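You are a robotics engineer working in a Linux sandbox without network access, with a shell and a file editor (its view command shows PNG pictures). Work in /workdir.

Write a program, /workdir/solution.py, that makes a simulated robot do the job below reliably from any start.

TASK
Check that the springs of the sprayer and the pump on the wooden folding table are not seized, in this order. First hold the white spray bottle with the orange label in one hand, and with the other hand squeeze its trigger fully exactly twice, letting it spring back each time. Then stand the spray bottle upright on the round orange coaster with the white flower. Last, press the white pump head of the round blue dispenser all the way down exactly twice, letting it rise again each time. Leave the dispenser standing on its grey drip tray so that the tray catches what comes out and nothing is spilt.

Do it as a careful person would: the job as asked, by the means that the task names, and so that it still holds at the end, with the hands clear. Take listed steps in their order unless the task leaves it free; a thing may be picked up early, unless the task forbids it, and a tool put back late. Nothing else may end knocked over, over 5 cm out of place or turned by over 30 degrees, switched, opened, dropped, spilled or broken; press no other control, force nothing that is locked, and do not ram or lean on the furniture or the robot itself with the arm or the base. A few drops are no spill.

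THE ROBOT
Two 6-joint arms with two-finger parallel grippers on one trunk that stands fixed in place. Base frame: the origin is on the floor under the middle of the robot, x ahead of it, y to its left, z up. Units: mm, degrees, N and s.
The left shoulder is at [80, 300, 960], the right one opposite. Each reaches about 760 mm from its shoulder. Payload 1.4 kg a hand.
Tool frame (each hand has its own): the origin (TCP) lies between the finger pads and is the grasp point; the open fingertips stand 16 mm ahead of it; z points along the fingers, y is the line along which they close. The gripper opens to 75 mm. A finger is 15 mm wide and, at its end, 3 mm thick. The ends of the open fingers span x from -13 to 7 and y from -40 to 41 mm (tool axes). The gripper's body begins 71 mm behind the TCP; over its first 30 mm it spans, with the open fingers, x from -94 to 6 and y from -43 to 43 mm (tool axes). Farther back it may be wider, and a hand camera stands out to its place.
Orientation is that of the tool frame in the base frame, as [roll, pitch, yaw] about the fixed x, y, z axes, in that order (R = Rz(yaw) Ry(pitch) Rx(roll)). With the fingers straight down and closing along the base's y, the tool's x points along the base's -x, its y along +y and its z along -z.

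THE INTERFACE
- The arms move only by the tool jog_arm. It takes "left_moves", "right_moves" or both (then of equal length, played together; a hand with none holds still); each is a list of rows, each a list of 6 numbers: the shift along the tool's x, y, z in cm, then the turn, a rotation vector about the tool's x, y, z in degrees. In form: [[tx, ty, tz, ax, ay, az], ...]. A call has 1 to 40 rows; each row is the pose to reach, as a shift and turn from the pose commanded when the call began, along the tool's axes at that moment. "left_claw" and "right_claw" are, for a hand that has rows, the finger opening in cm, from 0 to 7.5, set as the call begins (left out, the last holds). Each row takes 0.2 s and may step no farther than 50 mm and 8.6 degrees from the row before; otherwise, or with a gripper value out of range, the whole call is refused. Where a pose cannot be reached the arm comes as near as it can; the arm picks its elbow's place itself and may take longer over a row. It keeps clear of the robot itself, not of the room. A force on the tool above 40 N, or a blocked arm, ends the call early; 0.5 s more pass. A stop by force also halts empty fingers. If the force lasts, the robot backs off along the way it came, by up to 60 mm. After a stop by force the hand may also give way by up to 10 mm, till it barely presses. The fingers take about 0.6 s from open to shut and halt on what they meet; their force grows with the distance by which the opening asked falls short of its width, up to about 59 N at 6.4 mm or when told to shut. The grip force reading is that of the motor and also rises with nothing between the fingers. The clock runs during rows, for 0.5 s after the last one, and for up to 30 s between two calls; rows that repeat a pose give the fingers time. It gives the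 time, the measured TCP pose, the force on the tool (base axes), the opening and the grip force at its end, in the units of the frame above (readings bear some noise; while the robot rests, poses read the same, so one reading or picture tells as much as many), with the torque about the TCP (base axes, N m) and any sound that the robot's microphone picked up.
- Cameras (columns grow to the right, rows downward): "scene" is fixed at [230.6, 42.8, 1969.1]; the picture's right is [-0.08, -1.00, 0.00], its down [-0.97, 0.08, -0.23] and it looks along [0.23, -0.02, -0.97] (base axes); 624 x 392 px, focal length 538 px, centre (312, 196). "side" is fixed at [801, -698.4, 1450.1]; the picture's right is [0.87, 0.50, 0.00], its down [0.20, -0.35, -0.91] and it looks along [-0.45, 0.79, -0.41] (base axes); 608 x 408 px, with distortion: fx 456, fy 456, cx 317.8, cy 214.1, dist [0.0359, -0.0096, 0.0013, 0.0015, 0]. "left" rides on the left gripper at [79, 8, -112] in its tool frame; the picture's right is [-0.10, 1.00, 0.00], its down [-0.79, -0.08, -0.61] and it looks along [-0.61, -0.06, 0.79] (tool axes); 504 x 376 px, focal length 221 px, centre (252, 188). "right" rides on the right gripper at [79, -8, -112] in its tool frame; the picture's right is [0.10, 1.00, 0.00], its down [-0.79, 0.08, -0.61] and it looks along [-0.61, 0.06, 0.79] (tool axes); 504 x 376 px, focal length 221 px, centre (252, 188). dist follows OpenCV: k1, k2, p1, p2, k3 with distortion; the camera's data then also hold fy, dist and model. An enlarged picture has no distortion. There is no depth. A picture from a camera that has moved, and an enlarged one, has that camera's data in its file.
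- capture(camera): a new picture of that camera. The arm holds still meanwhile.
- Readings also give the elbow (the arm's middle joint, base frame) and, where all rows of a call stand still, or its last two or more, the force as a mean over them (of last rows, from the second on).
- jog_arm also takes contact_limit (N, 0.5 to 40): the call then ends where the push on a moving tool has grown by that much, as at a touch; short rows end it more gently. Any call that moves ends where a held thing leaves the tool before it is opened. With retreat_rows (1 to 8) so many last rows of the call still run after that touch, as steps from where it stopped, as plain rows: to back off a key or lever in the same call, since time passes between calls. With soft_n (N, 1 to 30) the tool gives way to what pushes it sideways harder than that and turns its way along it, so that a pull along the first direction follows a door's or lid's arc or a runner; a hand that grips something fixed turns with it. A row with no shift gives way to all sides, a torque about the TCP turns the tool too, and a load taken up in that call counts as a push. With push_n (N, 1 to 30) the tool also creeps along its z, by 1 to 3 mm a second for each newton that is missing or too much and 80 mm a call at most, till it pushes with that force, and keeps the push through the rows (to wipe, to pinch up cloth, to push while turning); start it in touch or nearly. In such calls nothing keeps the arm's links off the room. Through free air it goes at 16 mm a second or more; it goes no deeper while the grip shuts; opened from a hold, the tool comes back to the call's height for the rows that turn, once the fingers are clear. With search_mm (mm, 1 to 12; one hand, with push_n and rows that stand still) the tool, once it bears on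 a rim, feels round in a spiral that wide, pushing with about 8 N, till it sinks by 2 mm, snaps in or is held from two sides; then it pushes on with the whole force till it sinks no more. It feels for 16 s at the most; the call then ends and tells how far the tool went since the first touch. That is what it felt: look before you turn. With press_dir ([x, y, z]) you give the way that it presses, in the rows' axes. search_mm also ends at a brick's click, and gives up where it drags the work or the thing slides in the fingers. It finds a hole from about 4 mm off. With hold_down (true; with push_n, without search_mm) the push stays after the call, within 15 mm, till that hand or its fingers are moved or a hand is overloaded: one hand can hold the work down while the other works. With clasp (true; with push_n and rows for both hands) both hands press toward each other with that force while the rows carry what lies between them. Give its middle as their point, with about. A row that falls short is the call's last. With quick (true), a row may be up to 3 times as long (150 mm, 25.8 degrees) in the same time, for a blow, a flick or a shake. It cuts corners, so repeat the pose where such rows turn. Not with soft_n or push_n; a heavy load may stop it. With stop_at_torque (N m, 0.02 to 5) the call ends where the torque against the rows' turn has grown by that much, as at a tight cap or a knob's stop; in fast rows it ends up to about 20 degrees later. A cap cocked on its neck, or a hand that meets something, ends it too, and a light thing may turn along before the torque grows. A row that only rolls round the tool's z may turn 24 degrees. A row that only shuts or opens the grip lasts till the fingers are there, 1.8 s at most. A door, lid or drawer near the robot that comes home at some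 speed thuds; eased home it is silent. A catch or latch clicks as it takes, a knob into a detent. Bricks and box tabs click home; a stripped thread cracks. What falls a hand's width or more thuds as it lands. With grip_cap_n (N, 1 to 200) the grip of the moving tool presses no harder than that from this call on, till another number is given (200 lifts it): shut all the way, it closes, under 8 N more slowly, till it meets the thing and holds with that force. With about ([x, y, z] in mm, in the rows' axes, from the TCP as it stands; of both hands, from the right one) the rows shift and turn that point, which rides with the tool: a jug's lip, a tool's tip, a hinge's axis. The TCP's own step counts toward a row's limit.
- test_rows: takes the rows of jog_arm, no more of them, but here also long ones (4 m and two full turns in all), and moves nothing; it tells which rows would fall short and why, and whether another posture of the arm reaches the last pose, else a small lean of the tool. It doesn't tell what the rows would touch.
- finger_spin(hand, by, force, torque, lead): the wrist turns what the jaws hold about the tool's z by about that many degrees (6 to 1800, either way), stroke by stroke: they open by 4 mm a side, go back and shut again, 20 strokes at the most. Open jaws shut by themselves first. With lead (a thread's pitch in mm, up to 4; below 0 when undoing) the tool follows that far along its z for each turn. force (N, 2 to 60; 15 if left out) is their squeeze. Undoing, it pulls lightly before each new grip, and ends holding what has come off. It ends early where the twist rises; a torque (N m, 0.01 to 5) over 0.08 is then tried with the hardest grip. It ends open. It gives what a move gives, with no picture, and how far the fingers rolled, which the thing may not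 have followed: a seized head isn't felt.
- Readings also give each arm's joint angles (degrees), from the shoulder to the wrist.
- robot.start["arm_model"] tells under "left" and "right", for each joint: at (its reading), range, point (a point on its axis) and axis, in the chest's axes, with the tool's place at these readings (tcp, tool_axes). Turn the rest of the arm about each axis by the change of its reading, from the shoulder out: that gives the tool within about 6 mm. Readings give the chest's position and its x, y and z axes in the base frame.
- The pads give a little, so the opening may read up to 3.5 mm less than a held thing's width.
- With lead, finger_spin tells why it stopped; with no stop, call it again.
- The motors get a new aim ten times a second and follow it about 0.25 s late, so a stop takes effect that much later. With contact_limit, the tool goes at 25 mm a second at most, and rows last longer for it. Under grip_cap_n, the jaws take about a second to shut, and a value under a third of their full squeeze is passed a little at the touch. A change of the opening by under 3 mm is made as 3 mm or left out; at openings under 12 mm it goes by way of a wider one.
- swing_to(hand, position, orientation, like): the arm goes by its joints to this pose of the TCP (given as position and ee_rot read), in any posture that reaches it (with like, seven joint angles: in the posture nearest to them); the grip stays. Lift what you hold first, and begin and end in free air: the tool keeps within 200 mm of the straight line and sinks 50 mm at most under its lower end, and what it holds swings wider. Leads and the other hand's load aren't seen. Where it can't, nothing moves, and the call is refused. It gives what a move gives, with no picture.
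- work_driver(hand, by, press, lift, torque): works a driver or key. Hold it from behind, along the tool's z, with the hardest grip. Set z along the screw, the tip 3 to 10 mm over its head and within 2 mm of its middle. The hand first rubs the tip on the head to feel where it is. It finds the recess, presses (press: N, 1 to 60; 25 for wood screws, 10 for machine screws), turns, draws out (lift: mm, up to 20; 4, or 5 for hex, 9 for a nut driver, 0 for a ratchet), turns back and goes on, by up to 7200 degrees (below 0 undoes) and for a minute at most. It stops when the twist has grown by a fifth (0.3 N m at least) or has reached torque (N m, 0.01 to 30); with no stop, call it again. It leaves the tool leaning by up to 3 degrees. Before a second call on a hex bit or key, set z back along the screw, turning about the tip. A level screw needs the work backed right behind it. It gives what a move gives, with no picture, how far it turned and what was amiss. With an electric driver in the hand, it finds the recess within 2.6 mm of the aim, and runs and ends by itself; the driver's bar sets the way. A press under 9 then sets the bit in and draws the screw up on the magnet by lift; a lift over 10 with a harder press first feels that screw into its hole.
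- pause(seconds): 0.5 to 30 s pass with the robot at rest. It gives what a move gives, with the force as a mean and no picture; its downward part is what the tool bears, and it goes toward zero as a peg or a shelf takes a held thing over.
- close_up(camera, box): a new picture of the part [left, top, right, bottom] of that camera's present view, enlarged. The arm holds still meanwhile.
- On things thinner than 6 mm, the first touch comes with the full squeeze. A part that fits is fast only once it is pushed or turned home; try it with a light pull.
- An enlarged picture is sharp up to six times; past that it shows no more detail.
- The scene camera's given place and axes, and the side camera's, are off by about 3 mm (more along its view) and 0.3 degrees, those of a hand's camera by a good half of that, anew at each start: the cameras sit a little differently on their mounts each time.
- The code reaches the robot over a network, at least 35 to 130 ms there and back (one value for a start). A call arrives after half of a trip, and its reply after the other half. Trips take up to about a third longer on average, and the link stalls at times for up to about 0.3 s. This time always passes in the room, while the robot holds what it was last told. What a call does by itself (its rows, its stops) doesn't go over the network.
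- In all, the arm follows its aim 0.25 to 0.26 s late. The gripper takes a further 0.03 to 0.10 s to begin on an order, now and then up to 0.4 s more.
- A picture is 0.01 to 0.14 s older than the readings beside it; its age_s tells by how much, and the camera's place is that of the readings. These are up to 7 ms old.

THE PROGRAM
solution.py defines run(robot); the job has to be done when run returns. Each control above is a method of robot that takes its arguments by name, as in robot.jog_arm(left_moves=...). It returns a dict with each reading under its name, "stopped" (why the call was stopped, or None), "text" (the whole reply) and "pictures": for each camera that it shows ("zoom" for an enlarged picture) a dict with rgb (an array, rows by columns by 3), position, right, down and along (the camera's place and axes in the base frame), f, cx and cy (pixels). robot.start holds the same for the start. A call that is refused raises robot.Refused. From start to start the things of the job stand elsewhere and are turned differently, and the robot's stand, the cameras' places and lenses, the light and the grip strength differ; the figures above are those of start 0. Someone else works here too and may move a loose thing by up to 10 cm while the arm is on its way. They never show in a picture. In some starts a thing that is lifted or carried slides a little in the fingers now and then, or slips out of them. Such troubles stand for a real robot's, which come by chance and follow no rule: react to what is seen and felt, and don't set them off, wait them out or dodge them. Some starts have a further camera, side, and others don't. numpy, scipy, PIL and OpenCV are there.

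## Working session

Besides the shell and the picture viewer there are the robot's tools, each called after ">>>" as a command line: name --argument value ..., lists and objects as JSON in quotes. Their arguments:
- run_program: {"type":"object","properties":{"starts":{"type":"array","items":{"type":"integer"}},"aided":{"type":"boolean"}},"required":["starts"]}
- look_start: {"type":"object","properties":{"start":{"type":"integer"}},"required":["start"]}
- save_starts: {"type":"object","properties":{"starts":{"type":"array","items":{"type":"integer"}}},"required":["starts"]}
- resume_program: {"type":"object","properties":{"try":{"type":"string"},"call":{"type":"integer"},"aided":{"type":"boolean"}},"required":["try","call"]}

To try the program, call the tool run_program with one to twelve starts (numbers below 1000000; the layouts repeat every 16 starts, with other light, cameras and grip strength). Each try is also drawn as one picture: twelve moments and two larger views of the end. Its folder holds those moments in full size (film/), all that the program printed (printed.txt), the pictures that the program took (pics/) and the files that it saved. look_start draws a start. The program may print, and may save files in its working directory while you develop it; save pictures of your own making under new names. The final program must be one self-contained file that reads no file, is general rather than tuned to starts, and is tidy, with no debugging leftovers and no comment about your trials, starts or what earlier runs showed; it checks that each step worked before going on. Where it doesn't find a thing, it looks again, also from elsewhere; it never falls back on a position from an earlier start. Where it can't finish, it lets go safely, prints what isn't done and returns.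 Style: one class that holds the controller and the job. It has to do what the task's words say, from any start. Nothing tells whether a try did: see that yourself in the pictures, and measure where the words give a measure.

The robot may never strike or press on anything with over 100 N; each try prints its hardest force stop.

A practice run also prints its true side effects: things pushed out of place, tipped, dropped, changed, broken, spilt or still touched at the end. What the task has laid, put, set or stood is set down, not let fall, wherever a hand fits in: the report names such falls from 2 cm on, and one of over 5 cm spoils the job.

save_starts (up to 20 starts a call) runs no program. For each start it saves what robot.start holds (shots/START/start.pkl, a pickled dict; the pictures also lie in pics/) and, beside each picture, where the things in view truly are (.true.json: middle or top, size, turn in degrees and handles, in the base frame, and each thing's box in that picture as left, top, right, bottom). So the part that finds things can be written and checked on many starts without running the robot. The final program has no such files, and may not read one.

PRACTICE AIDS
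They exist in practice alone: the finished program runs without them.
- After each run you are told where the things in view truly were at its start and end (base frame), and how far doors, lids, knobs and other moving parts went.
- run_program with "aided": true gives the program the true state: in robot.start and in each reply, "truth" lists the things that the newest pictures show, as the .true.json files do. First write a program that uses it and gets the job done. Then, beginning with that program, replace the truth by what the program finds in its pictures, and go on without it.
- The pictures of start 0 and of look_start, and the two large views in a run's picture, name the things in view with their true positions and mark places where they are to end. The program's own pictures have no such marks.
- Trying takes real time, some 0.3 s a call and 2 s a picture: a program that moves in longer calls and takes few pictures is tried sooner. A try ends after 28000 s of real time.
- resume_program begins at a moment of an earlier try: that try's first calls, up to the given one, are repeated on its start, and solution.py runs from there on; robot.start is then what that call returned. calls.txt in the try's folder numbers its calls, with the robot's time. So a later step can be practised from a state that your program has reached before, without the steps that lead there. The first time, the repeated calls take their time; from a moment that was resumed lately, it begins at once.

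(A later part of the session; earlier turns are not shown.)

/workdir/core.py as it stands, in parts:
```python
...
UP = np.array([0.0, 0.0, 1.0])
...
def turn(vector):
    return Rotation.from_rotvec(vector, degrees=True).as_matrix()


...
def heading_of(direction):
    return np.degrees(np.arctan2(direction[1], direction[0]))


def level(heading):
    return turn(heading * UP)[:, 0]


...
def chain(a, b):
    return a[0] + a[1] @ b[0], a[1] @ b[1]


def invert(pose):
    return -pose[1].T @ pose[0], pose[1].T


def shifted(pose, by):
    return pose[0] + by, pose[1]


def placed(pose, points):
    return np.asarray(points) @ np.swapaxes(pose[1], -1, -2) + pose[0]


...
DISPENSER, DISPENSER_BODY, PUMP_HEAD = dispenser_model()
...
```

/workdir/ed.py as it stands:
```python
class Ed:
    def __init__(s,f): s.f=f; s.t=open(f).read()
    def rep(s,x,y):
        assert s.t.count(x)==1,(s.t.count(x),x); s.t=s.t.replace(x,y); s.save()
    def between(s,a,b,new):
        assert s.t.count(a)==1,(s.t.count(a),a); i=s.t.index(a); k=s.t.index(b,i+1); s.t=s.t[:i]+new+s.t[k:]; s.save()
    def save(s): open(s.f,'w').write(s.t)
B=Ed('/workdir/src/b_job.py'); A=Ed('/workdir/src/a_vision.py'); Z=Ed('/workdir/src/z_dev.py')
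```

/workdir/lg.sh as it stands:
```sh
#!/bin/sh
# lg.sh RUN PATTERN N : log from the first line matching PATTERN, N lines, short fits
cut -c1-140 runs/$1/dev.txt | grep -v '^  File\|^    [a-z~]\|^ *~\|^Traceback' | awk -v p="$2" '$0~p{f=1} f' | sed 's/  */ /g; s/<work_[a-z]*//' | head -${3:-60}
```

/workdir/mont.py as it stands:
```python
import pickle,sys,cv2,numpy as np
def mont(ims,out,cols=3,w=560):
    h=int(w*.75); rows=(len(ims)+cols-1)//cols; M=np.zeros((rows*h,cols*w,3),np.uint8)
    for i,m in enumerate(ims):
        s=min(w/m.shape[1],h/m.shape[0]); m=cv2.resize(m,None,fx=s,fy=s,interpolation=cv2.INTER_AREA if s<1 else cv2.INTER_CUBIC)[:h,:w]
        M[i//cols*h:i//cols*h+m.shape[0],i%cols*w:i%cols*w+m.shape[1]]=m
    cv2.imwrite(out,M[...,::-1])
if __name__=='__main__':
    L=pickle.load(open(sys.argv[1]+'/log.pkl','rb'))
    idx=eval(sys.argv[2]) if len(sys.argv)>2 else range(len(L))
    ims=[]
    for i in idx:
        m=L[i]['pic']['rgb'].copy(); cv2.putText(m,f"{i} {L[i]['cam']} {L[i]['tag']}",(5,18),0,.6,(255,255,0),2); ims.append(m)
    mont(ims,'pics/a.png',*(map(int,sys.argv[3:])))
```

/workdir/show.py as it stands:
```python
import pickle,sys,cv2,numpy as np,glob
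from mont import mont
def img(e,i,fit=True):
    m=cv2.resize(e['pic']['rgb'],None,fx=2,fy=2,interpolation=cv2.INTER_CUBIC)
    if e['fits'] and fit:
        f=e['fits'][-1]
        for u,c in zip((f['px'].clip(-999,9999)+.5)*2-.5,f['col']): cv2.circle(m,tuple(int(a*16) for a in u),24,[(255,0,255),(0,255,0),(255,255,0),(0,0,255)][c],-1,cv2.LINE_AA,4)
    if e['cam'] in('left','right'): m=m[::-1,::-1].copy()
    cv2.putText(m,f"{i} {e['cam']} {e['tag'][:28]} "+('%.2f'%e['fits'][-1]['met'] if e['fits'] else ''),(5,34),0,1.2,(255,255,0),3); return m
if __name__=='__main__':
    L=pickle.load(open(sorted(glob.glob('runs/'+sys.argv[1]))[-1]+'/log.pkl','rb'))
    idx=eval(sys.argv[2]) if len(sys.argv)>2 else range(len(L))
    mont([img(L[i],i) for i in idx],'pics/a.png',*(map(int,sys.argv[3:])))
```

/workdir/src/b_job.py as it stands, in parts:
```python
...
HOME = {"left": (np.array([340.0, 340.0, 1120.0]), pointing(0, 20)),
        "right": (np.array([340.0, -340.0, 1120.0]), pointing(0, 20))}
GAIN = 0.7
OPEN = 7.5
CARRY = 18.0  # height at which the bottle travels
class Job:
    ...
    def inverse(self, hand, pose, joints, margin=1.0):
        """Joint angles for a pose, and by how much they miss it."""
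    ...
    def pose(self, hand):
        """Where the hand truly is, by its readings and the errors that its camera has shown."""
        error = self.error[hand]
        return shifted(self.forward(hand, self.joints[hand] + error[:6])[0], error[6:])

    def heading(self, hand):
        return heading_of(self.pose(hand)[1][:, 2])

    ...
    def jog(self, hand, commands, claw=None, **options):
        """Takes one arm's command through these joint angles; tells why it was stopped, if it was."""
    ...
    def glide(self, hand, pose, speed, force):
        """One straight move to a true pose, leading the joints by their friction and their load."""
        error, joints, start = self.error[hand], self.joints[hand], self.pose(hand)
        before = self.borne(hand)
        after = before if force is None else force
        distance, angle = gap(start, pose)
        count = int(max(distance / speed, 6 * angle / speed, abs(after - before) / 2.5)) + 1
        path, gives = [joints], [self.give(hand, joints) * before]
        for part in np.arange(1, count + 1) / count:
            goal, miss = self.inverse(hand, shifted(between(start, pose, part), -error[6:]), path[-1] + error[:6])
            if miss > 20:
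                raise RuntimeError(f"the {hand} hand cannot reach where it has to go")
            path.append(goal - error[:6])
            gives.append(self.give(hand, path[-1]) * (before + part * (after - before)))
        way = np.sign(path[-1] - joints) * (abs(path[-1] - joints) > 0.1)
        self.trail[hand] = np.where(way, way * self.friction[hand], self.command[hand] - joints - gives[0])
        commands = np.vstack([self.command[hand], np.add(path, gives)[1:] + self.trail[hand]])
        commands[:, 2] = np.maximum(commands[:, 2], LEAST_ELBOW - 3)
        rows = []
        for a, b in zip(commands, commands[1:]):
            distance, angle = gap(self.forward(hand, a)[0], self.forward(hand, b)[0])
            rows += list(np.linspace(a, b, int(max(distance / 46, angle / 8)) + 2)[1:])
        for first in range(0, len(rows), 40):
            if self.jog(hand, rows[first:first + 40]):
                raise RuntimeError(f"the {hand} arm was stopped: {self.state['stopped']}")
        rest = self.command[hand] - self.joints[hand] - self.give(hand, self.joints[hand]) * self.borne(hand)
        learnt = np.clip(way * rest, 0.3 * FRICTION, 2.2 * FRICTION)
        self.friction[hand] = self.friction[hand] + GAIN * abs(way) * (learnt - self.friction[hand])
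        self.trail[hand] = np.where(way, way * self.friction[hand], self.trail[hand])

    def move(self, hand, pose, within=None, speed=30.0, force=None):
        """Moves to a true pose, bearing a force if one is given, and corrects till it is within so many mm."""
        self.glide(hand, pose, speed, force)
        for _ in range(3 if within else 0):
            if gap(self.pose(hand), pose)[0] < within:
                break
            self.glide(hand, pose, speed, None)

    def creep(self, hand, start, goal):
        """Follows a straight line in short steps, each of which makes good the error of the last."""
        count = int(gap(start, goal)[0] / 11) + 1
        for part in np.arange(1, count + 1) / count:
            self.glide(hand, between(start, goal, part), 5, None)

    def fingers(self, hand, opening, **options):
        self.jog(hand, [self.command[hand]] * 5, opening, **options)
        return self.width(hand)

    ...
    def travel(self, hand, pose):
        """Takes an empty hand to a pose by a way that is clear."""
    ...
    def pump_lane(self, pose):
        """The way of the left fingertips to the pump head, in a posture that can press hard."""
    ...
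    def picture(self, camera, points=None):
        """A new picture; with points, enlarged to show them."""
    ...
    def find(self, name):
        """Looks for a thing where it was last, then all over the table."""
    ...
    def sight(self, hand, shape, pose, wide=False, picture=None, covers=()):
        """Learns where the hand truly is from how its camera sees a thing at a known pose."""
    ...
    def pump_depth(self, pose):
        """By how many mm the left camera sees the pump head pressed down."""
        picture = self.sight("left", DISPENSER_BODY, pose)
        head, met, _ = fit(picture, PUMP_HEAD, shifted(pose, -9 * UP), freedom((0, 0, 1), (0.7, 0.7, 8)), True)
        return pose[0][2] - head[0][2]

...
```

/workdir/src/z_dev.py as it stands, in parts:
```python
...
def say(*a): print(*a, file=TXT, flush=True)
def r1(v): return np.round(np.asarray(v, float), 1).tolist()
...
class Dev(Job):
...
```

>>> run_program --starts '[1,0]' --aided true

```text
start 1: the program crashed; ended at 15 s after 9 calls; force stops 0; side effects: none; picture: runs/016_start1/film.png
truly, at the start (base frame, mm): stain spray middle [634.0, -95.0, 1015.0], turned 94.0 degrees; stain spray trigger middle [637.0, -132.0, 1105.0], turned to -0.0 degrees (shut 0.0, open 20.0); orange felt coaster with transfer middle [491.0, -368.0, 882.0], turned -165.0 degrees; detergent pump middle [620.0, 144.0, 1076.0], slid to -0.0 (shut 0.0, open 18.0); detergent dispenser middle [620.0, 167.0, 980.0], turned 0.0 degrees; odds and ends tray middle [620.0, 142.0, 895.0], turned 90.0 degrees; stain kit drawer middle [647.0, 360.0, 750.0], slid to 0.0 (shut 0.0, open 336.0); kitchen scale tare button middle [714.0, -318.0, 899.0], slid to -0.0 (shut 0.0, open 2.0); stain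 brush middle [720.0, 307.0, 897.0], turned -80.0 degrees; blue washcloth middle [543.0, -602.0, 883.0], its own corners [[436.0, -505.0, 883.0], [444.0, -703.0, 883.0], [643.0, -695.0, 884.0], [635.0, -498.0, 884.0]], 100% lying open; sponge middle [720.0, 437.0, 896.0]; spare pacs drawer middle [647.0, -520.0, 750.0], slid to 0.0 (shut 0.0, open 336.0); sock drawer middle [647.0, -80.0, 750.0], slid to -0.0 (shut 0.0, open 336.0); kitchen scale middle [800.0, -263.0, 889.0], turned -90.0 degrees; brass door key middle [835.0, 345.0, 881.0], turned -70.0 degrees
truly, at the end (base frame, mm): stain spray middle [634.0, -95.0, 1015.0], turned 94.0 degrees; stain spray trigger middle [637.0, -132.0, 1105.0], turned to -0.0 degrees (shut 0.0, open 20.0); orange felt coaster with transfer middle [491.0, -368.0, 882.0], turned -165.0 degrees; detergent pump middle [620.0, 144.0, 1076.0], slid to -0.0 (shut 0.0, open 18.0); kitchen scale tare button middle [714.0, -318.0, 899.0], slid to -0.0 (shut 0.0, open 2.0); blue washcloth middle [543.0, -602.0, 883.0], its own corners [[436.0, -505.0, 883.0], [444.0, -703.0, 883.0], [643.0, -695.0, 884.0], [635.0, -498.0, 884.0]], 100% lying open; detergent dispenser middle [620.0, 167.0, 980.0], turned 0.0 degrees; spare pacs drawer middle [647.0, -520.0, 750.0], slid to 0.0 (shut 0.0, open 336.0); sock drawer middle [647.0, -80.0, 750.0], slid to -0.0 (shut 0.0, open 336.0); odds and ends tray middle [620.0, 142.0, 895.0], turned 90.0 degrees; kitchen scale middle [800.0, -263.0, 889.0], turned -90.0 degrees
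truly, parts that move: stain spray trigger turns from 0 (shut) to 20 (open) degrees: -0 at the start, -0 to -0 on the way, -0 at the end; detergent pump slides from 0 (shut) to 18 (open) mm: -0 at the start, -0 to -0 on the way, -0 at the end; stain kit drawer slides from 0 (shut) to 336 (open) mm: 0 at the start, 0 to 0 on the way, 0 at the end; kitchen scale tare button slides from 0 (shut) to 2 (open) mm: -0 at the start, -0 to -0 on the way, -0 at the end; spare pacs drawer slides from 0 (shut) to 336 (open) mm: 0 at the start, 0 to 0 on the way, 0 at the end; sock drawer slides from 0 (shut) to 336 (open) mm: -0 at the start, -0 to -0 on the way, -0 at the end
Traceback (most recent call last):
  File "solution.py", line 906, in run
    errs.clear(); j.creep(h, lane[1], lane[2]); j.move(h, lane[1], speed=6); e = np.array(errs)
                  ~~~~~~~^^^^^^^^^^^^^^^^^^^^^
  File "solution.py", line 533, in creep
    self.glide(hand, between(start, goal, part), 5, None)
    ~~~~~~~~~~^^^^^^^^^^^^^^^^^^^^^^^^^^^^^^^^^^^^^^^^^^^
  File "solution.py", line 899, in glide
    g(hand, pose, speed, force); errs.append((j.pose(hand)[0] - pose[0]) @ pose[1])
    ~^^^^^^^^^^^^^^^^^^^^^^^^^^
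  File "solution.py", line 502, in glide
    raise RuntimeError(f"the {hand} hand cannot reach where it has to go")
RuntimeError: the left hand cannot reach where it has to go

start 0: the program crashed; ended at 14 s after 9 calls; force stops 0; side effects: none; picture: runs/016_start0/film.png
truly, at the start (base frame, mm): stain spray middle [613.0, -52.0, 1015.0], turned 73.0 degrees; stain spray trigger middle [602.0, -87.0, 1105.0], turned to -0.0 degrees (shut 0.0, open 20.0); orange felt coaster with transfer middle [433.0, -88.0, 882.0], turned -79.0 degrees; detergent pump middle [570.0, 189.0, 1076.0], slid to -0.0 (shut 0.0, open 18.0); odds and ends tray middle [570.0, 187.0, 895.0], turned 90.0 degrees; detergent dispenser middle [570.0, 212.0, 980.0], turned 0.0 degrees; blue washcloth middle [493.0, -552.0, 883.0], its own corners [[386.0, -455.0, 883.0], [394.0, -653.0, 883.0], [593.0, -645.0, 884.0], [585.0, -448.0, 884.0]], 100% lying open; stain kit drawer middle [597.0, 410.0, 750.0], slid to 0.0 (shut 0.0, open 336.0); kitchen scale tare button middle [664.0, -273.0, 899.0], slid to -0.0 (shut 0.0, open 2.0); spare pacs drawer middle [597.0, -470.0, 750.0], slid to 0.0 (shut 0.0, open 336.0); stain brush middle [670.0, 352.0, 897.0], turned -80.0 degrees; sponge middle [670.0, 482.0, 896.0]; sock drawer middle [597.0, -30.0, 750.0], slid to -0.0 (shut 0.0, open 336.0)
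truly, at the end (base frame, mm): stain spray middle [613.0, -52.0, 1015.0], turned 73.0 degrees; stain spray trigger middle [602.0, -87.0, 1105.0], turned to -0.0 degrees (shut 0.0, open 20.0); orange felt coaster with transfer middle [433.0, -88.0, 882.0], turned -79.0 degrees; detergent pump middle [570.0, 189.0, 1076.0], slid to -0.0 (shut 0.0, open 18.0); blue washcloth middle [493.0, -552.0, 883.0], its own corners [[386.0, -455.0, 883.0], [394.0, -653.0, 883.0], [593.0, -645.0, 884.0], [585.0, -448.0, 884.0]], 100% lying open; kitchen scale tare button middle [664.0, -273.0, 899.0], slid to -0.0 (shut 0.0, open 2.0); spare pacs drawer middle [597.0, -470.0, 750.0], slid to 0.0 (shut 0.0, open 336.0); detergent dispenser middle [570.0, 212.0, 980.0], turned 0.0 degrees; kitchen scale middle [750.0, -218.0, 889.0], turned -90.0 degrees; odds and ends tray middle [570.0, 187.0, 895.0], turned 90.0 degrees; sock drawer middle [597.0, -30.0, 750.0], slid to -0.0 (shut 0.0, open 336.0)
truly, parts that move: stain spray trigger turns from 0 (shut) to 20 (open) degrees: -0 at the start, -0 to -0 on the way, -0 at the end; detergent pump slides from 0 (shut) to 18 (open) mm: -0 at the start, -0 to -0 on the way, -0 at the end; stain kit drawer slides from 0 (shut) to 336 (open) mm: 0 at the start, 0 to 0 on the way, 0 at the end; kitchen scale tare button slides from 0 (shut) to 2 (open) mm: -0 at the start, -0 to -0 on the way, -0 at the end; spare pacs drawer slides from 0 (shut) to 336 (open) mm: 0 at the start, 0 to 0 on the way, 0 at the end; sock drawer slides from 0 (shut) to 336 (open) mm: -0 at the start, -0 to -0 on the way, -0 at the end
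Traceback (most recent call last):
  File "solution.py", line 906, in run
    errs.clear(); j.creep(h, lane[1], lane[2]); j.move(h, lane[1], speed=6); e = np.array(errs)
                  ~~~~~~~^^^^^^^^^^^^^^^^^^^^^
  File "solution.py", line 533, in creep
    self.glide(hand, between(start, goal, part), 5, None)
    ~~~~~~~~~~^^^^^^^^^^^^^^^^^^^^^^^^^^^^^^^^^^^^^^^^^^^
  File "solution.py", line 899, in glide
    g(hand, pose, speed, force); errs.append((j.pose(hand)[0] - pose[0]) @ pose[1])
    ~^^^^^^^^^^^^^^^^^^^^^^^^^^
  File "solution.py", line 502, in glide
    raise RuntimeError(f"the {hand} hand cannot reach where it has to go")
RuntimeError: the left hand cannot reach where it has to go
```

```bash
cd /workdir && cat runs/016_start1/dev.txt; echo; cat runs/016_start0/dev.txt
```

```text
(no output)
```

```bash
cd /workdir && python - <<'E'
from ed import *
B.rep("abs(after - before) / 2.5)) + 1","12 * abs(after - before) / speed)) + 1")
E
cat src/a_vision.py src/b_job.py > core.py; cat src/a_vision.py src/b_job.py src/z_dev.py > solution.py; cat >> solution.py <<'E'

def myrun(j):
    global GAIN
    np.set_printoptions(precision=1, suppress=True, linewidth=170)
    h = 'left'; out = open('exp.txt', 'w')
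    for hand in HOME:
        j.move(hand, shifted(j.pose(hand), (-10, 0, 110)), speed=40); j.move(hand, HOME[hand], speed=45)
    g = j.glide; errs = []
    def glide(hand, pose, speed, force):
        g(hand, pose, speed, force); errs.append((j.pose(hand)[0] - pose[0]) @ pose[1])
    j.glide = glide
    for P, hd in (((750, 430, 1100), 12), ((620, 400, 1100), 5)):
        lane = j.lane((np.array(P, float), None), hd, 6, (130, 15), (62, 0), (8, 0))
        j.move(h, lane[0]); j.move(h, lane[1], speed=15)
        for GAIN in (1.0, 0.7, 0.4):
          for k in range(2):
            errs.clear(); j.creep(h, lane[1], lane[2]); j.move(h, lane[1], speed=6); e = np.array(errs)
            print(GAIN, 'down', e[:, 0], 'side', e[:, 1], 'along', e[:, 2], 'fr', j.friction[h], file=out, flush=True)
    GAIN = .7
    j.move(h, HOME[h]); j.find('bottle'); pose = j.find('dispenser'); del j.things['bottle']
    j.things['bottle'] = (np.array([500., -400, 880]), np.eye(3))
    lane = j.pump_lane(pose); j.fingers(h, 0); j.travel(h, lane[0]); j.sight(h, DISPENSER, pose, True)
    j.move(h, lane[1], speed=15); j.sight(h, DISPENSER, pose); j.creep(h, lane[1], lane[2]); j.pump_depth(pose); j.move(h, lane[2], 3)
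    pts = placed(pose, [(60, -70, 0), (170, 70, 0)])
    for pace in (1.5, 8, 45):
        j.move(h, shifted(lane[2], -13 * UP), speed=4, force=0)
        j.move(h, shifted(lane[2], -28 * UP), speed=pace, force=-18)
        j.fingers(h, None); j.picture('left'); j.picture('scene', pts)
        j.move(h, lane[2], force=0); j.picture('left'); j.move(h, lane[2], 3)
Dev.run = myrun
E
```

```text
(no output)
```

>>> run_program --starts '[1,0]' --aided true

```text
start 1: the program ran to its end; ended at 200 s after 131 calls; force stops 0; side effects: spilled 7 ml or g; picture: runs/017_start1/film.png
truly, at the start (base frame, mm): stain spray middle [634.0, -95.0, 1015.0], turned 94.0 degrees; stain spray trigger middle [637.0, -132.0, 1105.0], turned to -0.0 degrees (shut 0.0, open 20.0); orange felt coaster with transfer middle [491.0, -368.0, 882.0], turned -165.0 degrees; detergent pump middle [620.0, 144.0, 1076.0], slid to -0.0 (shut 0.0, open 18.0); detergent dispenser middle [620.0, 167.0, 980.0], turned 0.0 degrees; odds and ends tray middle [620.0, 142.0, 895.0], turned 90.0 degrees; stain kit drawer middle [647.0, 360.0, 750.0], slid to 0.0 (shut 0.0, open 336.0); kitchen scale tare button middle [714.0, -318.0, 899.0], slid to -0.0 (shut 0.0, open 2.0); stain brush middle [720.0, 307.0, 897.0], turned -80.0 degrees; blue washcloth middle [543.0, -602.0, 883.0], its own corners [[436.0, -505.0, 883.0], [444.0, -703.0, 883.0], [643.0, -695.0, 884.0], [635.0, -498.0, 884.0]], 100% lying open; sponge middle [720.0, 437.0, 896.0]; spare pacs drawer middle [647.0, -520.0, 750.0], slid to 0.0 (shut 0.0, open 336.0); sock drawer middle [647.0, -80.0, 750.0], slid to -0.0 (shut 0.0, open 336.0); kitchen scale middle [800.0, -263.0, 889.0], turned -90.0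 degrees; brass door key middle [835.0, 345.0, 881.0], turned -70.0 degrees
truly, at the end (base frame, mm): stain spray middle [634.0, -95.0, 1015.0], turned 94.0 degrees; stain spray trigger middle [637.0, -132.0, 1105.0], turned to -0.0 degrees (shut 0.0, open 20.0); orange felt coaster with transfer middle [491.0, -368.0, 882.0], turned -165.0 degrees; detergent pump middle [620.0, 144.0, 1076.0], slid to -0.0 (shut 0.0, open 18.0); detergent dispenser middle [620.0, 167.0, 980.0], turned 0.0 degrees; odds and ends tray middle [620.0, 142.0, 895.0], turned 90.0 degrees; stain brush middle [720.0, 307.0, 897.0], turned -80.0 degrees; sponge middle [720.0, 437.0, 896.0]; brass door key middle [835.0, 345.0, 881.0], turned -70.0 degrees; blue washcloth middle [543.0, -602.0, 883.0], its own corners [[436.0, -505.0, 883.0], [444.0, -703.0, 883.0], [643.0, -695.0, 884.0], [635.0, -498.0, 884.0]], 100% lying open; dosing cup middle [830.0, 477.0, 910.0], turned -90.0 degrees; kitchen scale tare button middle [714.0, -318.0, 899.0], slid to -0.0 (shut 0.0, open 2.0); laundry soap bar middle [1000.0, 137.0, 898.0], turned -90.0 degrees; soap dish middle [1000.0, 137.0, 886.0], turned -90.0 degrees
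truly, parts that move: stain spray trigger turns from 0 (shut) to 20 (open) degrees: -0 at the start, -0 to -0 on the way, -0 at the end; detergent pump slides from 0 (shut) to 18 (open) mm: -0 at the start, -0 to 18 on the way, -0 at the end; stain kit drawer slides from 0 (shut) to 336 (open) mm: 0 at the start, 0 to 0 on the way, 0 at the end; kitchen scale tare button slides from 0 (shut) to 2 (open) mm: -0 at the start, -0 to -0 on the way, -0 at the end; spare pacs drawer slides from 0 (shut) to 336 (open) mm: 0 at the start, 0 to 0 on the way, 0 at the end; sock drawer slides from 0 (shut) to 336 (open) mm: -0 at the start, -0 to -0 on the way, -0 at the end; softener pump slides from 0 (shut) to 18 (open) mm: -0 at the start, -0 to -0 on the way, -0 at the end

start 0: the program ran to its end; ended at 191 s after 128 calls; force stops 0; side effects: spilled 4 ml or g; picture: runs/017_start0/film.png
truly, at the start (base frame, mm): stain spray middle [613.0, -52.0, 1015.0], turned 73.0 degrees; stain spray trigger middle [602.0, -87.0, 1105.0], turned to -0.0 degrees (shut 0.0, open 20.0); orange felt coaster with transfer middle [433.0, -88.0, 882.0], turned -79.0 degrees; detergent pump middle [570.0, 189.0, 1076.0], slid to -0.0 (shut 0.0, open 18.0); odds and ends tray middle [570.0, 187.0, 895.0], turned 90.0 degrees; detergent dispenser middle [570.0, 212.0, 980.0], turned 0.0 degrees; blue washcloth middle [493.0, -552.0, 883.0], its own corners [[386.0, -455.0, 883.0], [394.0, -653.0, 883.0], [593.0, -645.0, 884.0], [585.0, -448.0, 884.0]], 100% lying open; stain kit drawer middle [597.0, 410.0, 750.0], slid to 0.0 (shut 0.0, open 336.0); kitchen scale tare button middle [664.0, -273.0, 899.0], slid to -0.0 (shut 0.0, open 2.0); spare pacs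 drawer middle [597.0, -470.0, 750.0], slid to 0.0 (shut 0.0, open 336.0); stain brush middle [670.0, 352.0, 897.0], turned -80.0 degrees; sponge middle [670.0, 482.0, 896.0]; sock drawer middle [597.0, -30.0, 750.0], slid to -0.0 (shut 0.0, open 336.0)
truly, at the end (base frame, mm): stain spray middle [613.0, -52.0, 1015.0], turned 73.0 degrees; stain spray trigger middle [602.0, -87.0, 1105.0], turned to -0.0 degrees (shut 0.0, open 20.0); orange felt coaster with transfer middle [433.0, -88.0, 882.0], turned -79.0 degrees; detergent pump middle [570.0, 189.0, 1076.0], slid to -0.0 (shut 0.0, open 18.0); detergent dispenser middle [570.0, 212.0, 980.0], turned 0.0 degrees; odds and ends tray middle [570.0, 187.0, 895.0], turned 90.0 degrees; stain brush middle [670.0, 352.0, 897.0], turned -80.0 degrees; blue washcloth middle [493.0, -552.0, 883.0], its own corners [[386.0, -455.0, 883.0], [394.0, -653.0, 883.0], [593.0, -645.0, 884.0], [585.0, -448.0, 884.0]], 100% lying open; sponge middle [670.0, 482.0, 896.0]; brass door key middle [785.0, 395.0, 881.0], turned -70.0 degrees; kitchen scale tare button middle [664.0, -273.0, 899.0], slid to -0.0 (shut 0.0, open 2.0); dosing cup middle [780.0, 522.0, 910.0], turned -90.0 degrees; laundry soap bar middle [950.0, 182.0, 898.0], turned -90.0 degrees; soap dish middle [950.0, 182.0, 886.0], turned -90.0 degrees
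truly, parts that move: stain spray trigger turns from 0 (shut) to 20 (open) degrees: -0 at the start, -0 to -0 on the way, -0 at the end; detergent pump slides from 0 (shut) to 18 (open) mm: -0 at the start, -0 to 18 on the way, -0 at the end; stain kit drawer slides from 0 (shut) to 336 (open) mm: 0 at the start, 0 to 0 on the way, 0 at the end; kitchen scale tare button slides from 0 (shut) to 2 (open) mm: -0 at the start, -0 to -0 on the way, -0 at the end; spare pacs drawer slides from 0 (shut) to 336 (open) mm: 0 at the start, 0 to 0 on the way, 0 at the end; sock drawer slides from 0 (shut) to 336 (open) mm: -0 at the start, -0 to -0 on the way, -0 at the end; softener pump slides from 0 (shut) to 18 (open) mm: -0 at the start, -0 to -0 on the way, -0 at the end
```

```bash
cd /workdir && cat runs/017_start1/exp.txt; echo; cat runs/017_start0/exp.txt; ./lg.sh 017_start1 DEPTH 40;  python - <<'E'
import pickle
from show import *
ims=[]
for s in (1,0):
    L=pickle.load(open(f'runs/017_start{s}/log.pkl','rb'))
    ims+=[img(e,i) for i,e in enumerate(L) if e['cam']=='scene'][-3:]
mont(ims,'pics/a.png',3,600)
E
```

```text
1.0 down [-0.5 -0.3 -0.2 -1.3 -0.3 12.4] side [ 1.9  1.2 -0.6  0.8 -0.6 -1.2] along [-0.6  1.5 -0.2 -0.5 -0.3  1.8] fr [0.2 1.1 1.1 0.4 0.3 0.5]
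1.0 down [-2.1 -1.3  1.5  3.5  1.1 -1.4] side [ 0.1  0.3  0.4 -0.1 -0.7  0.9] along [ 1.3 -0.8 -0.6  0.4 -0.  -1.8] fr [0.3 0.6 0.2 0.5 0.3 0.2]
0.7 down [ 3.2 -1.7 -0.7 -1.9  1.4  0.3] side [ 0.8  0.4 -0.4 -0.3 -0.9 -2.1] along [-0.4 -1.3  0.4  1.5  0.4  0.7] fr [0.2 0.5 0.8 0.6 0.2 0.2]
0.7 down [-10.5  -0.8  -0.4  -1.8  -0.5   5.9] side [ 0.7 -0.4  0.  -0.4 -1.3  0.1] along [-1.4 -0.3 -0.4  0.5  0.2  0.3] fr [0.3 0.8 0.3 0.4 0.6 0.2]
0.4 down [ 2.1 -1.6 -2.1  0.1  2.9  8.3] side [-1.6 -0.4 -0.3 -0.4 -1.   0.5] along [ 0.2  0.2 -0.3  0.4 -0.2  0.1] fr [0.3 0.8 0.6 0.4 0.5 0.2]
0.4 down [-0.3 -1.4 -1.6  0.   1.6  3.3] side [ 2.4  0.5 -0.1 -0.2 -0.4 -3.1] along [ 0.7 -0.1 -0.9 -0.1  0.8  0.3] fr [0.2 0.7 0.6 0.4 0.3 0.2]
1.0 down [ 0.8  1.7 -1.9  0.1 -0.3 15.2] side [-0.7 -0.3 -0.6  0.  -0.8 -1.8] along [ 1.4 -0.5  0.4 -0.8  0.4  0.2] fr [0.2 0.7 0.7 0.1 0.2 0.2]
1.0 down [-1.  -0.5 -0.4 -0.7  0.2 12.6] side [-1.6  0.1  0.1  0.5  0.1 -1.6] along [ 1.6 -1.2  0.2 -1.   0.3 -1. ] fr [0.5 0.6 0.3 0.2 0.7 0.2]
0.7 down [ 1.   1.1 -1.   0.3 -0.8  6.7] side [ 0.7 -1.6 -2.   1.  -1.5 -2.2] along [-1.3 -0.1  1.1  1.1 -0.8  0.8] fr [0.3 0.6 1.  0.3 0.3 0.2]
0.7 down [-11.8  -0.3  -1.2  -1.2  -0.9  -1.9] side [ 1.2 -1.  -0.3 -0.1 -1.1  0.9] along [ 1.8  0.3 -0.4 -0.  -0.9 -0.5] fr [0.1 0.6 0.7 0.5 0.1 0.2]
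0.4 down [-3.2  1.8 -1.6 -0.1  0.2  1.3] side [ 0.6 -0.4  0.8  0.6  0.6  1.3] along [ 0.4 -0.2  0.3  0.4 -1.4  0.5] fr [0.2 0.6 0.8 0.5 0.3 0.2]
0.4 down [-5.   3.6 -2.9 -1.  -0.7  0.8] side [ 0.9 -1.  -0.5 -0.2  0.8 -0.4] along [ 1.2 -0.8  0.2 -0.2  0.6  0.7] fr [0.2 0.7 0.4 0.5 0.3 0.2]

1.0 down [ 0.5 -0.3 -1.9 -0.7 -0.   4.8] side [-0.8 -0.4 -0.1  0.9  2.3 -0.8] along [-0.2  0.4  0.6 -0.6 -0.8 -0.6] fr [0.3 0.8 0.9 0.4 0.5 0.2]
1.0 down [-7.9 -2.2  0.9 -0.3  0.6 10.8] side [-1.6  1.3  0.9  0.8  1.9 -0.9] along [ 0.2 -0.1  0.1 -0.4 -0.2 -0.4] fr [0.2 0.9 0.4 0.3 0.2 0.2]
0.7 down [ 2.1 -2.3 -1.4  1.3 -0.3  9. ] side [ 2.  -0.   0.1 -1.3  0.  -0.6] along [ 0.2  0.9 -0.6  0.2 -0.4  0. ] fr [0.1 0.8 0.4 0.2 0.2 0.2]
0.7 down [-1.3 -0.5  0.8  1.5 -0.8  3.3] side [-0.6  0.4 -0.1  0.4  0.2 -0.2] along [ 0.3  0.3 -0.3  0.1 -0.5 -0.3] fr [0.1 0.7 0.8 0.4 0.2 0.2]
0.4 down [-9.3 -3.5 -0.8  2.3  4.3  3.6] side [ 0.1 -0.3  0.6 -0.   0.3 -0.5] along [-1.1  0.3 -0.2 -0.1  0.6  1. ] fr [0.1 0.8 0.8 0.4 0.3 0.2]
0.4 down [-9.1 -1.2 -0.  -0.   1.1  7.4] side [-0.3  0.2  0.  -1.1  0.3  0.3] along [-0.5 -0.1  0.2  0.2 -0.  -0.1] fr [0.1 0.7 0.8 0.4 0.4 0.2]
1.0 down [-0.4  3.  -0.7 -1.9  1.4  9. ] side [ 0.5  0.6 -0.4  0.2  0.7  1.1] along [ 0.3  0.   0.4 -0.2  0.9  1.4] fr [0.1 0.8 0.8 0.4 0.1 0.4]
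1.0 down [-1.4 -1.5 -0.1  0.1  0.2 10.1] side [ 1.2 -0.5  0.4  0.8 -1.7 -0.3] along [ 1.3  0.  -0.3 -0.1 -0.2 -0.7] fr [0.3 0.4 0.7 0.3 0.4 0.3]
0.7 down [-6.9 -0.1 -0.8  1.2  0.7 -1.5] side [-2.7  0.3  1.5  0.1 -0.5  0.2] along [ 0.5 -0.3 -0.5 -0.3 -0.3  0. ] fr [0.3 0.6 0.8 0.5 0.5 0.2]
0.7 down [-5.7 -0.7 -0.3 -0.9 -0.1  1.6] side [-1.7  1.2  0.8 -1.8 -0.9 -0.1] along [ 0.6 -0.1 -0.4 -0.2  0.6 -0.2] fr [0.3 0.6 0.5 0.4 0.4 0.2]
0.4 down [-2.9  3.6  2.4 -0.1 -1.5  5.3] side [-1.2  0.1 -1.   0.3 -0.7  0.1] along [ 1.  -0.7 -0.9 -0.1 -0.2 -0.2] fr [0.2 0.7 0.5 0.3 0.4 0.3]
0.4 down [3.6 0.4 0.4 0.3 0.2 7.1] side [-1.   0.2  1.  -0.8 -0.2 -0.1] along [ 0.9 -0.4  0.3 -0.1 -0.1  0.2] fr [0.2 0.6 0.5 0.4 0.3 0.2]
 DEPTH 21.0 true -0.0 b-0.5 most 25.8
 97 136.2 L myrun [612.2, 176.0, 1101.3] h-60 t18.9 b0.3 F [6, 2, 2] w 0.0 42.3 
 98 137.1 L myrun [613.5, 176.5, 1114.5] h-60 t17.6 b-0.2 F [-2, 0, -4] w 0.0 42.4 
 99 138.1 L myrun [610.8, 177.6, 1110.6] h-60 t18.2 b0.0 F [12, 0, 5] w 0.0 42.4 
100 139.5 L myrun [612.6, 178.4, 1097.0] h-60 t18.2 b0.3 F [8, 0, 3] w 0.0 42.3 
101 148.2 L myrun [609.8, 176.3, 1090.1] h-60 t18.8 b-3.8 F [2, 1, 5] w 0.0 42.1 
 TRUE detergent pump 4.5
102 156.8 L myrun [607.1, 175.5, 1083.0] h-61 t19.0 b-8.6 F [-1, 0, 8] w 0.0 42.7 
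 TRUE detergent pump 9.3
103 165.3 L myrun [606.4, 175.2, 1073.9] h-61 t19.5 b-13.0 F [-2, 1, 11] w 0.0 42.4 
 TRUE detergent pump 15.6
104 171.3 L myrun [605.1, 175.0, 1070.5] h-61 t19.7 b-16.1 F [0, 0, 16] w 0.0 42.2 
 TRUE detergent pump 18.0
105 172.9 L fingers<myrun [605.3, 175.3, 1070.5] h-61 t19.6 b-16.4 F [0, 0, 16] w 0.0 42.7 
108 175.1 L myrun [611.0, 179.0, 1113.1] h-60 t18.3 b0.8 F [-12, -2, -6] w 0.0 42.0 
 TRUE detergent pump -0.0
110 176.0 L myrun [614.1, 177.1, 1116.1] h-60 t17.6 b0.6 F [0, 1, 1] w 0.0 42.8 
111 176.8 L myrun [613.6, 176.7, 1117.0] h-60 t17.6 b0.5 F [7, 0, 2] w 0.0 42.2 
112 177.6 L myrun [612.9, 176.3, 1113.1] h-60 t17.8 b0.3 F [12, 1, 5] w 0.0 42.6 
113 179.0 L myrun [611.6, 176.7, 1096.4] h-60 t17.9 b-0.6 F [6, 2, 3] w 0.0 43.0 
114 185.0 L myrun [605.5, 177.1, 1070.4] h-61 t19.6 b-16.5 F [0, 0, 16] w 0.0 42.6 
 TRUE detergent pump 18.0
115 186.6 L fingers<myrun [605.5, 177.1, 1070.4] h-61 t19.6 b-16.5 F [0, 0, 16] w 0.0 42.5 
118 188.7 L myrun [611.3, 176.3, 1107.4] h-60 t18.4 b0.6 F [-3, 0, -2] w 0.0 42.2 
 TRUE detergent pump -0.0
120 189.6 L myrun [613.9, 176.8, 1111.7] h-60 t17.8 b0.3 F [5, 0, 0] w 0.0 41.6 
121 191.1 L myrun [613.2, 177.5, 1095.7] h-60 t18.0 b-0.2 F [-2, 0, -1] w 0.0 42.8 
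122 192.8 L myrun [604.9, 177.0, 1070.4] h-61 t20.1 b-15.6 F [-6, -1, 14] w 0.0 42.2 
 TRUE detergent pump 18.0
123 194.4 L fingers<myrun [605.0, 177.4, 1070.4] h-61 t20.1 b-15.6 F [-3, -1, 15] w 0.0 43.3 
126 196.6 L myrun [608.9, 175.1, 1111.0] h-61 t18.1 b0.3 F [-5, 1, -4] w 0.0 42.0 
 TRUE detergent pump -0.0
128 197.5 L myrun [611.9, 177.3, 1117.8] h-60 t17.4 b-0.2 F [-10, -1, -4] w 0.0 42.3 
129 198.3 L myrun [612.5, 176.8, 1107.1] h-60 t18.3 b-0.2 F [-8, 0, -3] w 0.0 42.6 
130 199.1 L myrun [610.6, 175.7, 1106.4] h-60 t18.6 b0.6 F [3, 1, 1] w 0.0 42.4 
131 199.8 L myrun [613.3, 177.1, 1111.3] h-60 t17.9 b0.4 F [5, 0, 1] w 0.0 42.2 
cpu 4.598063065000001
```

View /workdir/pics/a.png

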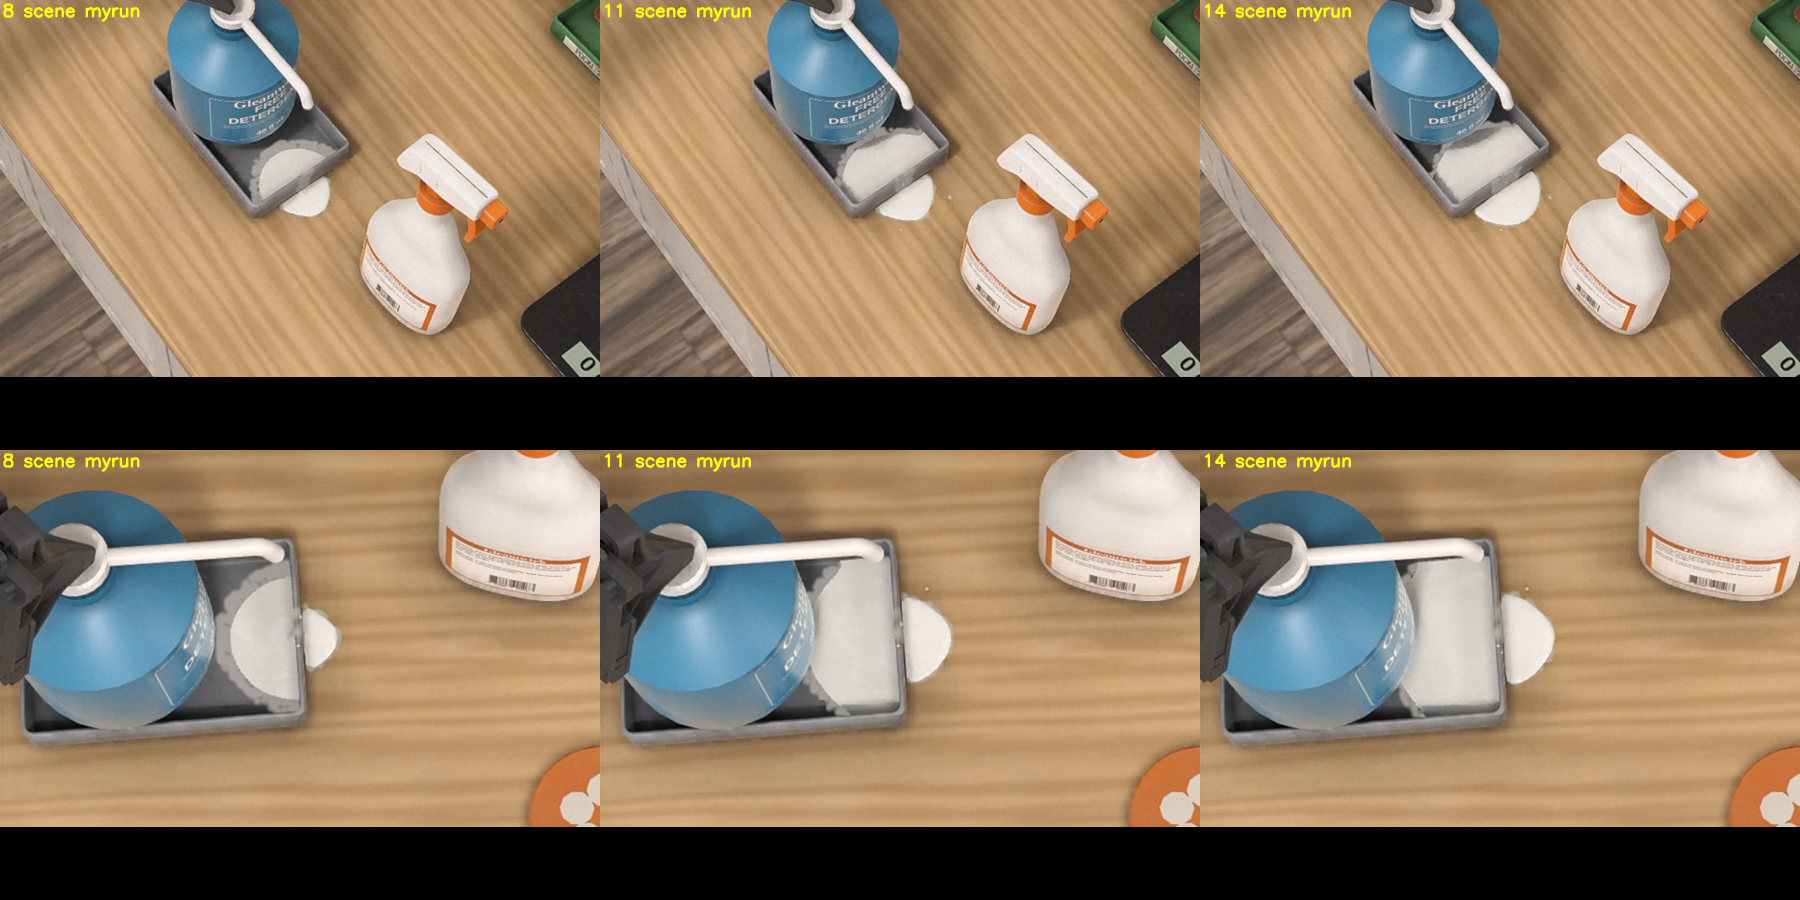

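```bash
cd /workdir && python - <<'E'
import pickle,numpy as np
for r in ('017_start1','017_start0','015_start3','013_start4','013_start6'):
    L=pickle.load(open(f'runs/{r}/log.pkl','rb')); seen=[]
    for e in L:
        T=e['T']
        if 'detergent pump' in T:
            v=(tuple(T['detergent pump'][:2]),tuple(T['detergent dispenser'][:5]))
            if not seen or seen[-1][0]!=v: seen.append((v,T['detergent pump'][-1]))
    print(r,seen)
E
grep -n "def work_pump" -A30 src/b_job.py | head -40
```

```text
017_start1 [(((620.0, 144.0), (620.0, 167.0, 980.0, 0.0, 0)), -0.0)]
017_start0 [(((570.0, 189.0), (570.0, 212.0, 980.0, 0.0, 0)), -0.0)]
015_start3 [(((620.0, 117.0), (620.0, 140.0, 980.0, 0.0, 0)), -0.0)]
013_start4 [(((620.0, 205.0), (620.0, 228.0, 980.0, 0.0, 0)), -0.0)]
013_start6 [(((563.0, 127.0), (563.0, 150.0, 980.0, 0.0, 0)), -0.0)]
484:    def work_pump(self):
485-        pose = self.find("dispenser")
486-        lane = self.pump_lane(pose)
487-        self.fingers("left", 0)
488-        self.error["left"][6:] = 0
489-        self.travel("left", lane[0])
490-        self.confirm("dispenser")
491-        self.reach_for("left", DISPENSER, pose, lane)
492-        while self.presses < 2:
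493-            self.pump_depth(pose)
494-            self.move("left", lane[2], 2.5)
495-            force, depth, unloaded = 0, 0, self.error["left"]
496-            most = self.strength(self.joints["left"])
497-            while force < most and depth < 17.5:
498-                force = min(most, force + 4)
499-                self.move("left", shifted(lane[2], -(15 + min(18, depth + 4)) * UP), force=-force)
500-                depth = self.pump_depth(pose)
501-            self.error["left"] = unloaded
502-            self.move("left", lane[2], force=0)
503-            self.presses += 1
504-        self.pump_depth(pose)
505-        self.move("left", lane[0])
506-        self.travel("left", HOME["left"])
507-
508-    # ------------------------------------------------------------ the whole job
509-
510-    def run(self):
511-        for hand in HOME:
512-            self.move(hand, shifted(self.pose(hand), (-10, 0, 110)), speed=40)
513-            self.move(hand, HOME[hand], speed=45)
514-        for name in THINGS:
```

```bash
cd /workdir && python - <<'E'
from ed import *
B.rep("GAIN = 0.7\nOPEN = 7.5","OPEN = 7.5")
B.rep("self.friction[hand] + GAIN * abs(way)","self.friction[hand] + 0.7 * abs(way)")
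E
cat src/a_vision.py src/b_job.py > core.py; cat src/a_vision.py src/b_job.py src/z_dev.py > solution.py; cat >> solution.py <<'E'

def myrun(j):
    h = 'left'
    for hand in HOME:
        j.move(hand, shifted(j.pose(hand), (-10, 0, 110)), speed=40); j.move(hand, HOME[hand], speed=45)
    pose = j.find('dispenser')
    j.things['bottle'] = (np.array([500., -400, 880]), np.eye(3))
    lane = j.pump_lane(pose)
    if pose[0][1] < 206 or pose[0][0] > 700:
        hd = heading_of(lane[2][1][:, 2]); tilt = min(14, -np.degrees(np.arcsin(lane[2][1][2, 2])) - 4)
        grip = j.lane(pose, hd, tilt, (70, 203), (8, 202))
        j.fingers(h, 5.8); j.travel(h, lane[0]); j.sight(h, DISPENSER, pose, True)
        j.move(h, grip[0], speed=15); j.sight(h, DISPENSER, pose); j.creep(h, *grip); j.sight(h, DISPENSER, pose)
        j.fingers(h, 0, grip_cap_n=40); j.picture(h)
        inhand = chain(invert(pose), j.pose(h))
        for a in (3, 6, 9, 12, 15, 18, 18):
            goal = chain((pose[0], turn(a * UP) @ pose[1]), inhand); e = j.error[h]
            q = j.inverse(h, shifted(goal, -e[6:]), j.joints[h] + e[:6])[0] - e[:6]
            j.jog(h, list(np.linspace(j.command[h], j.command[h] + q - j.joints[h], 4)[1:])); j.picture(h)
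            say('    lead', r1(j.command[h] - j.joints[h]), 'off', r1(j.pose(h)[0] - goal[0]), j.T['detergent dispenser'][:5], j.T['odds and ends tray'][:4])
        j.move(h, j.pose(h), force=0); j.fingers(h, 5.8); j.move(h, shifted(j.pose(h), -65 * level(j.heading(h)) + 5 * UP), speed=10)
        j.things['dispenser'] = (pose[0], turn(18 * UP) @ pose[1]); pose = j.find('dispenser')
    j.fingers(h, 0); j.travel(h, lane[0]); j.sight(h, DISPENSER, pose, True)
    j.move(h, lane[1], speed=15); j.sight(h, DISPENSER, pose); j.creep(h, lane[1], lane[2]); j.pump_depth(pose); j.move(h, lane[2], 3)
    pts = placed(pose, [(60, -70, 0), (170, 70, 0)])
    for k in range(6):
        j.move(h, shifted(lane[2], -13 * UP), speed=4, force=0)
        j.move(h, shifted(lane[2], -28 * UP), speed=60, force=-18)
        j.fingers(h, None); j.picture('left'); j.picture('scene', pts)
        j.move(h, lane[2], force=0); j.move(h, lane[2], 3)
    j.move(h, lane[1])
Dev.run = myrun
E
```

```text
(no output)
```

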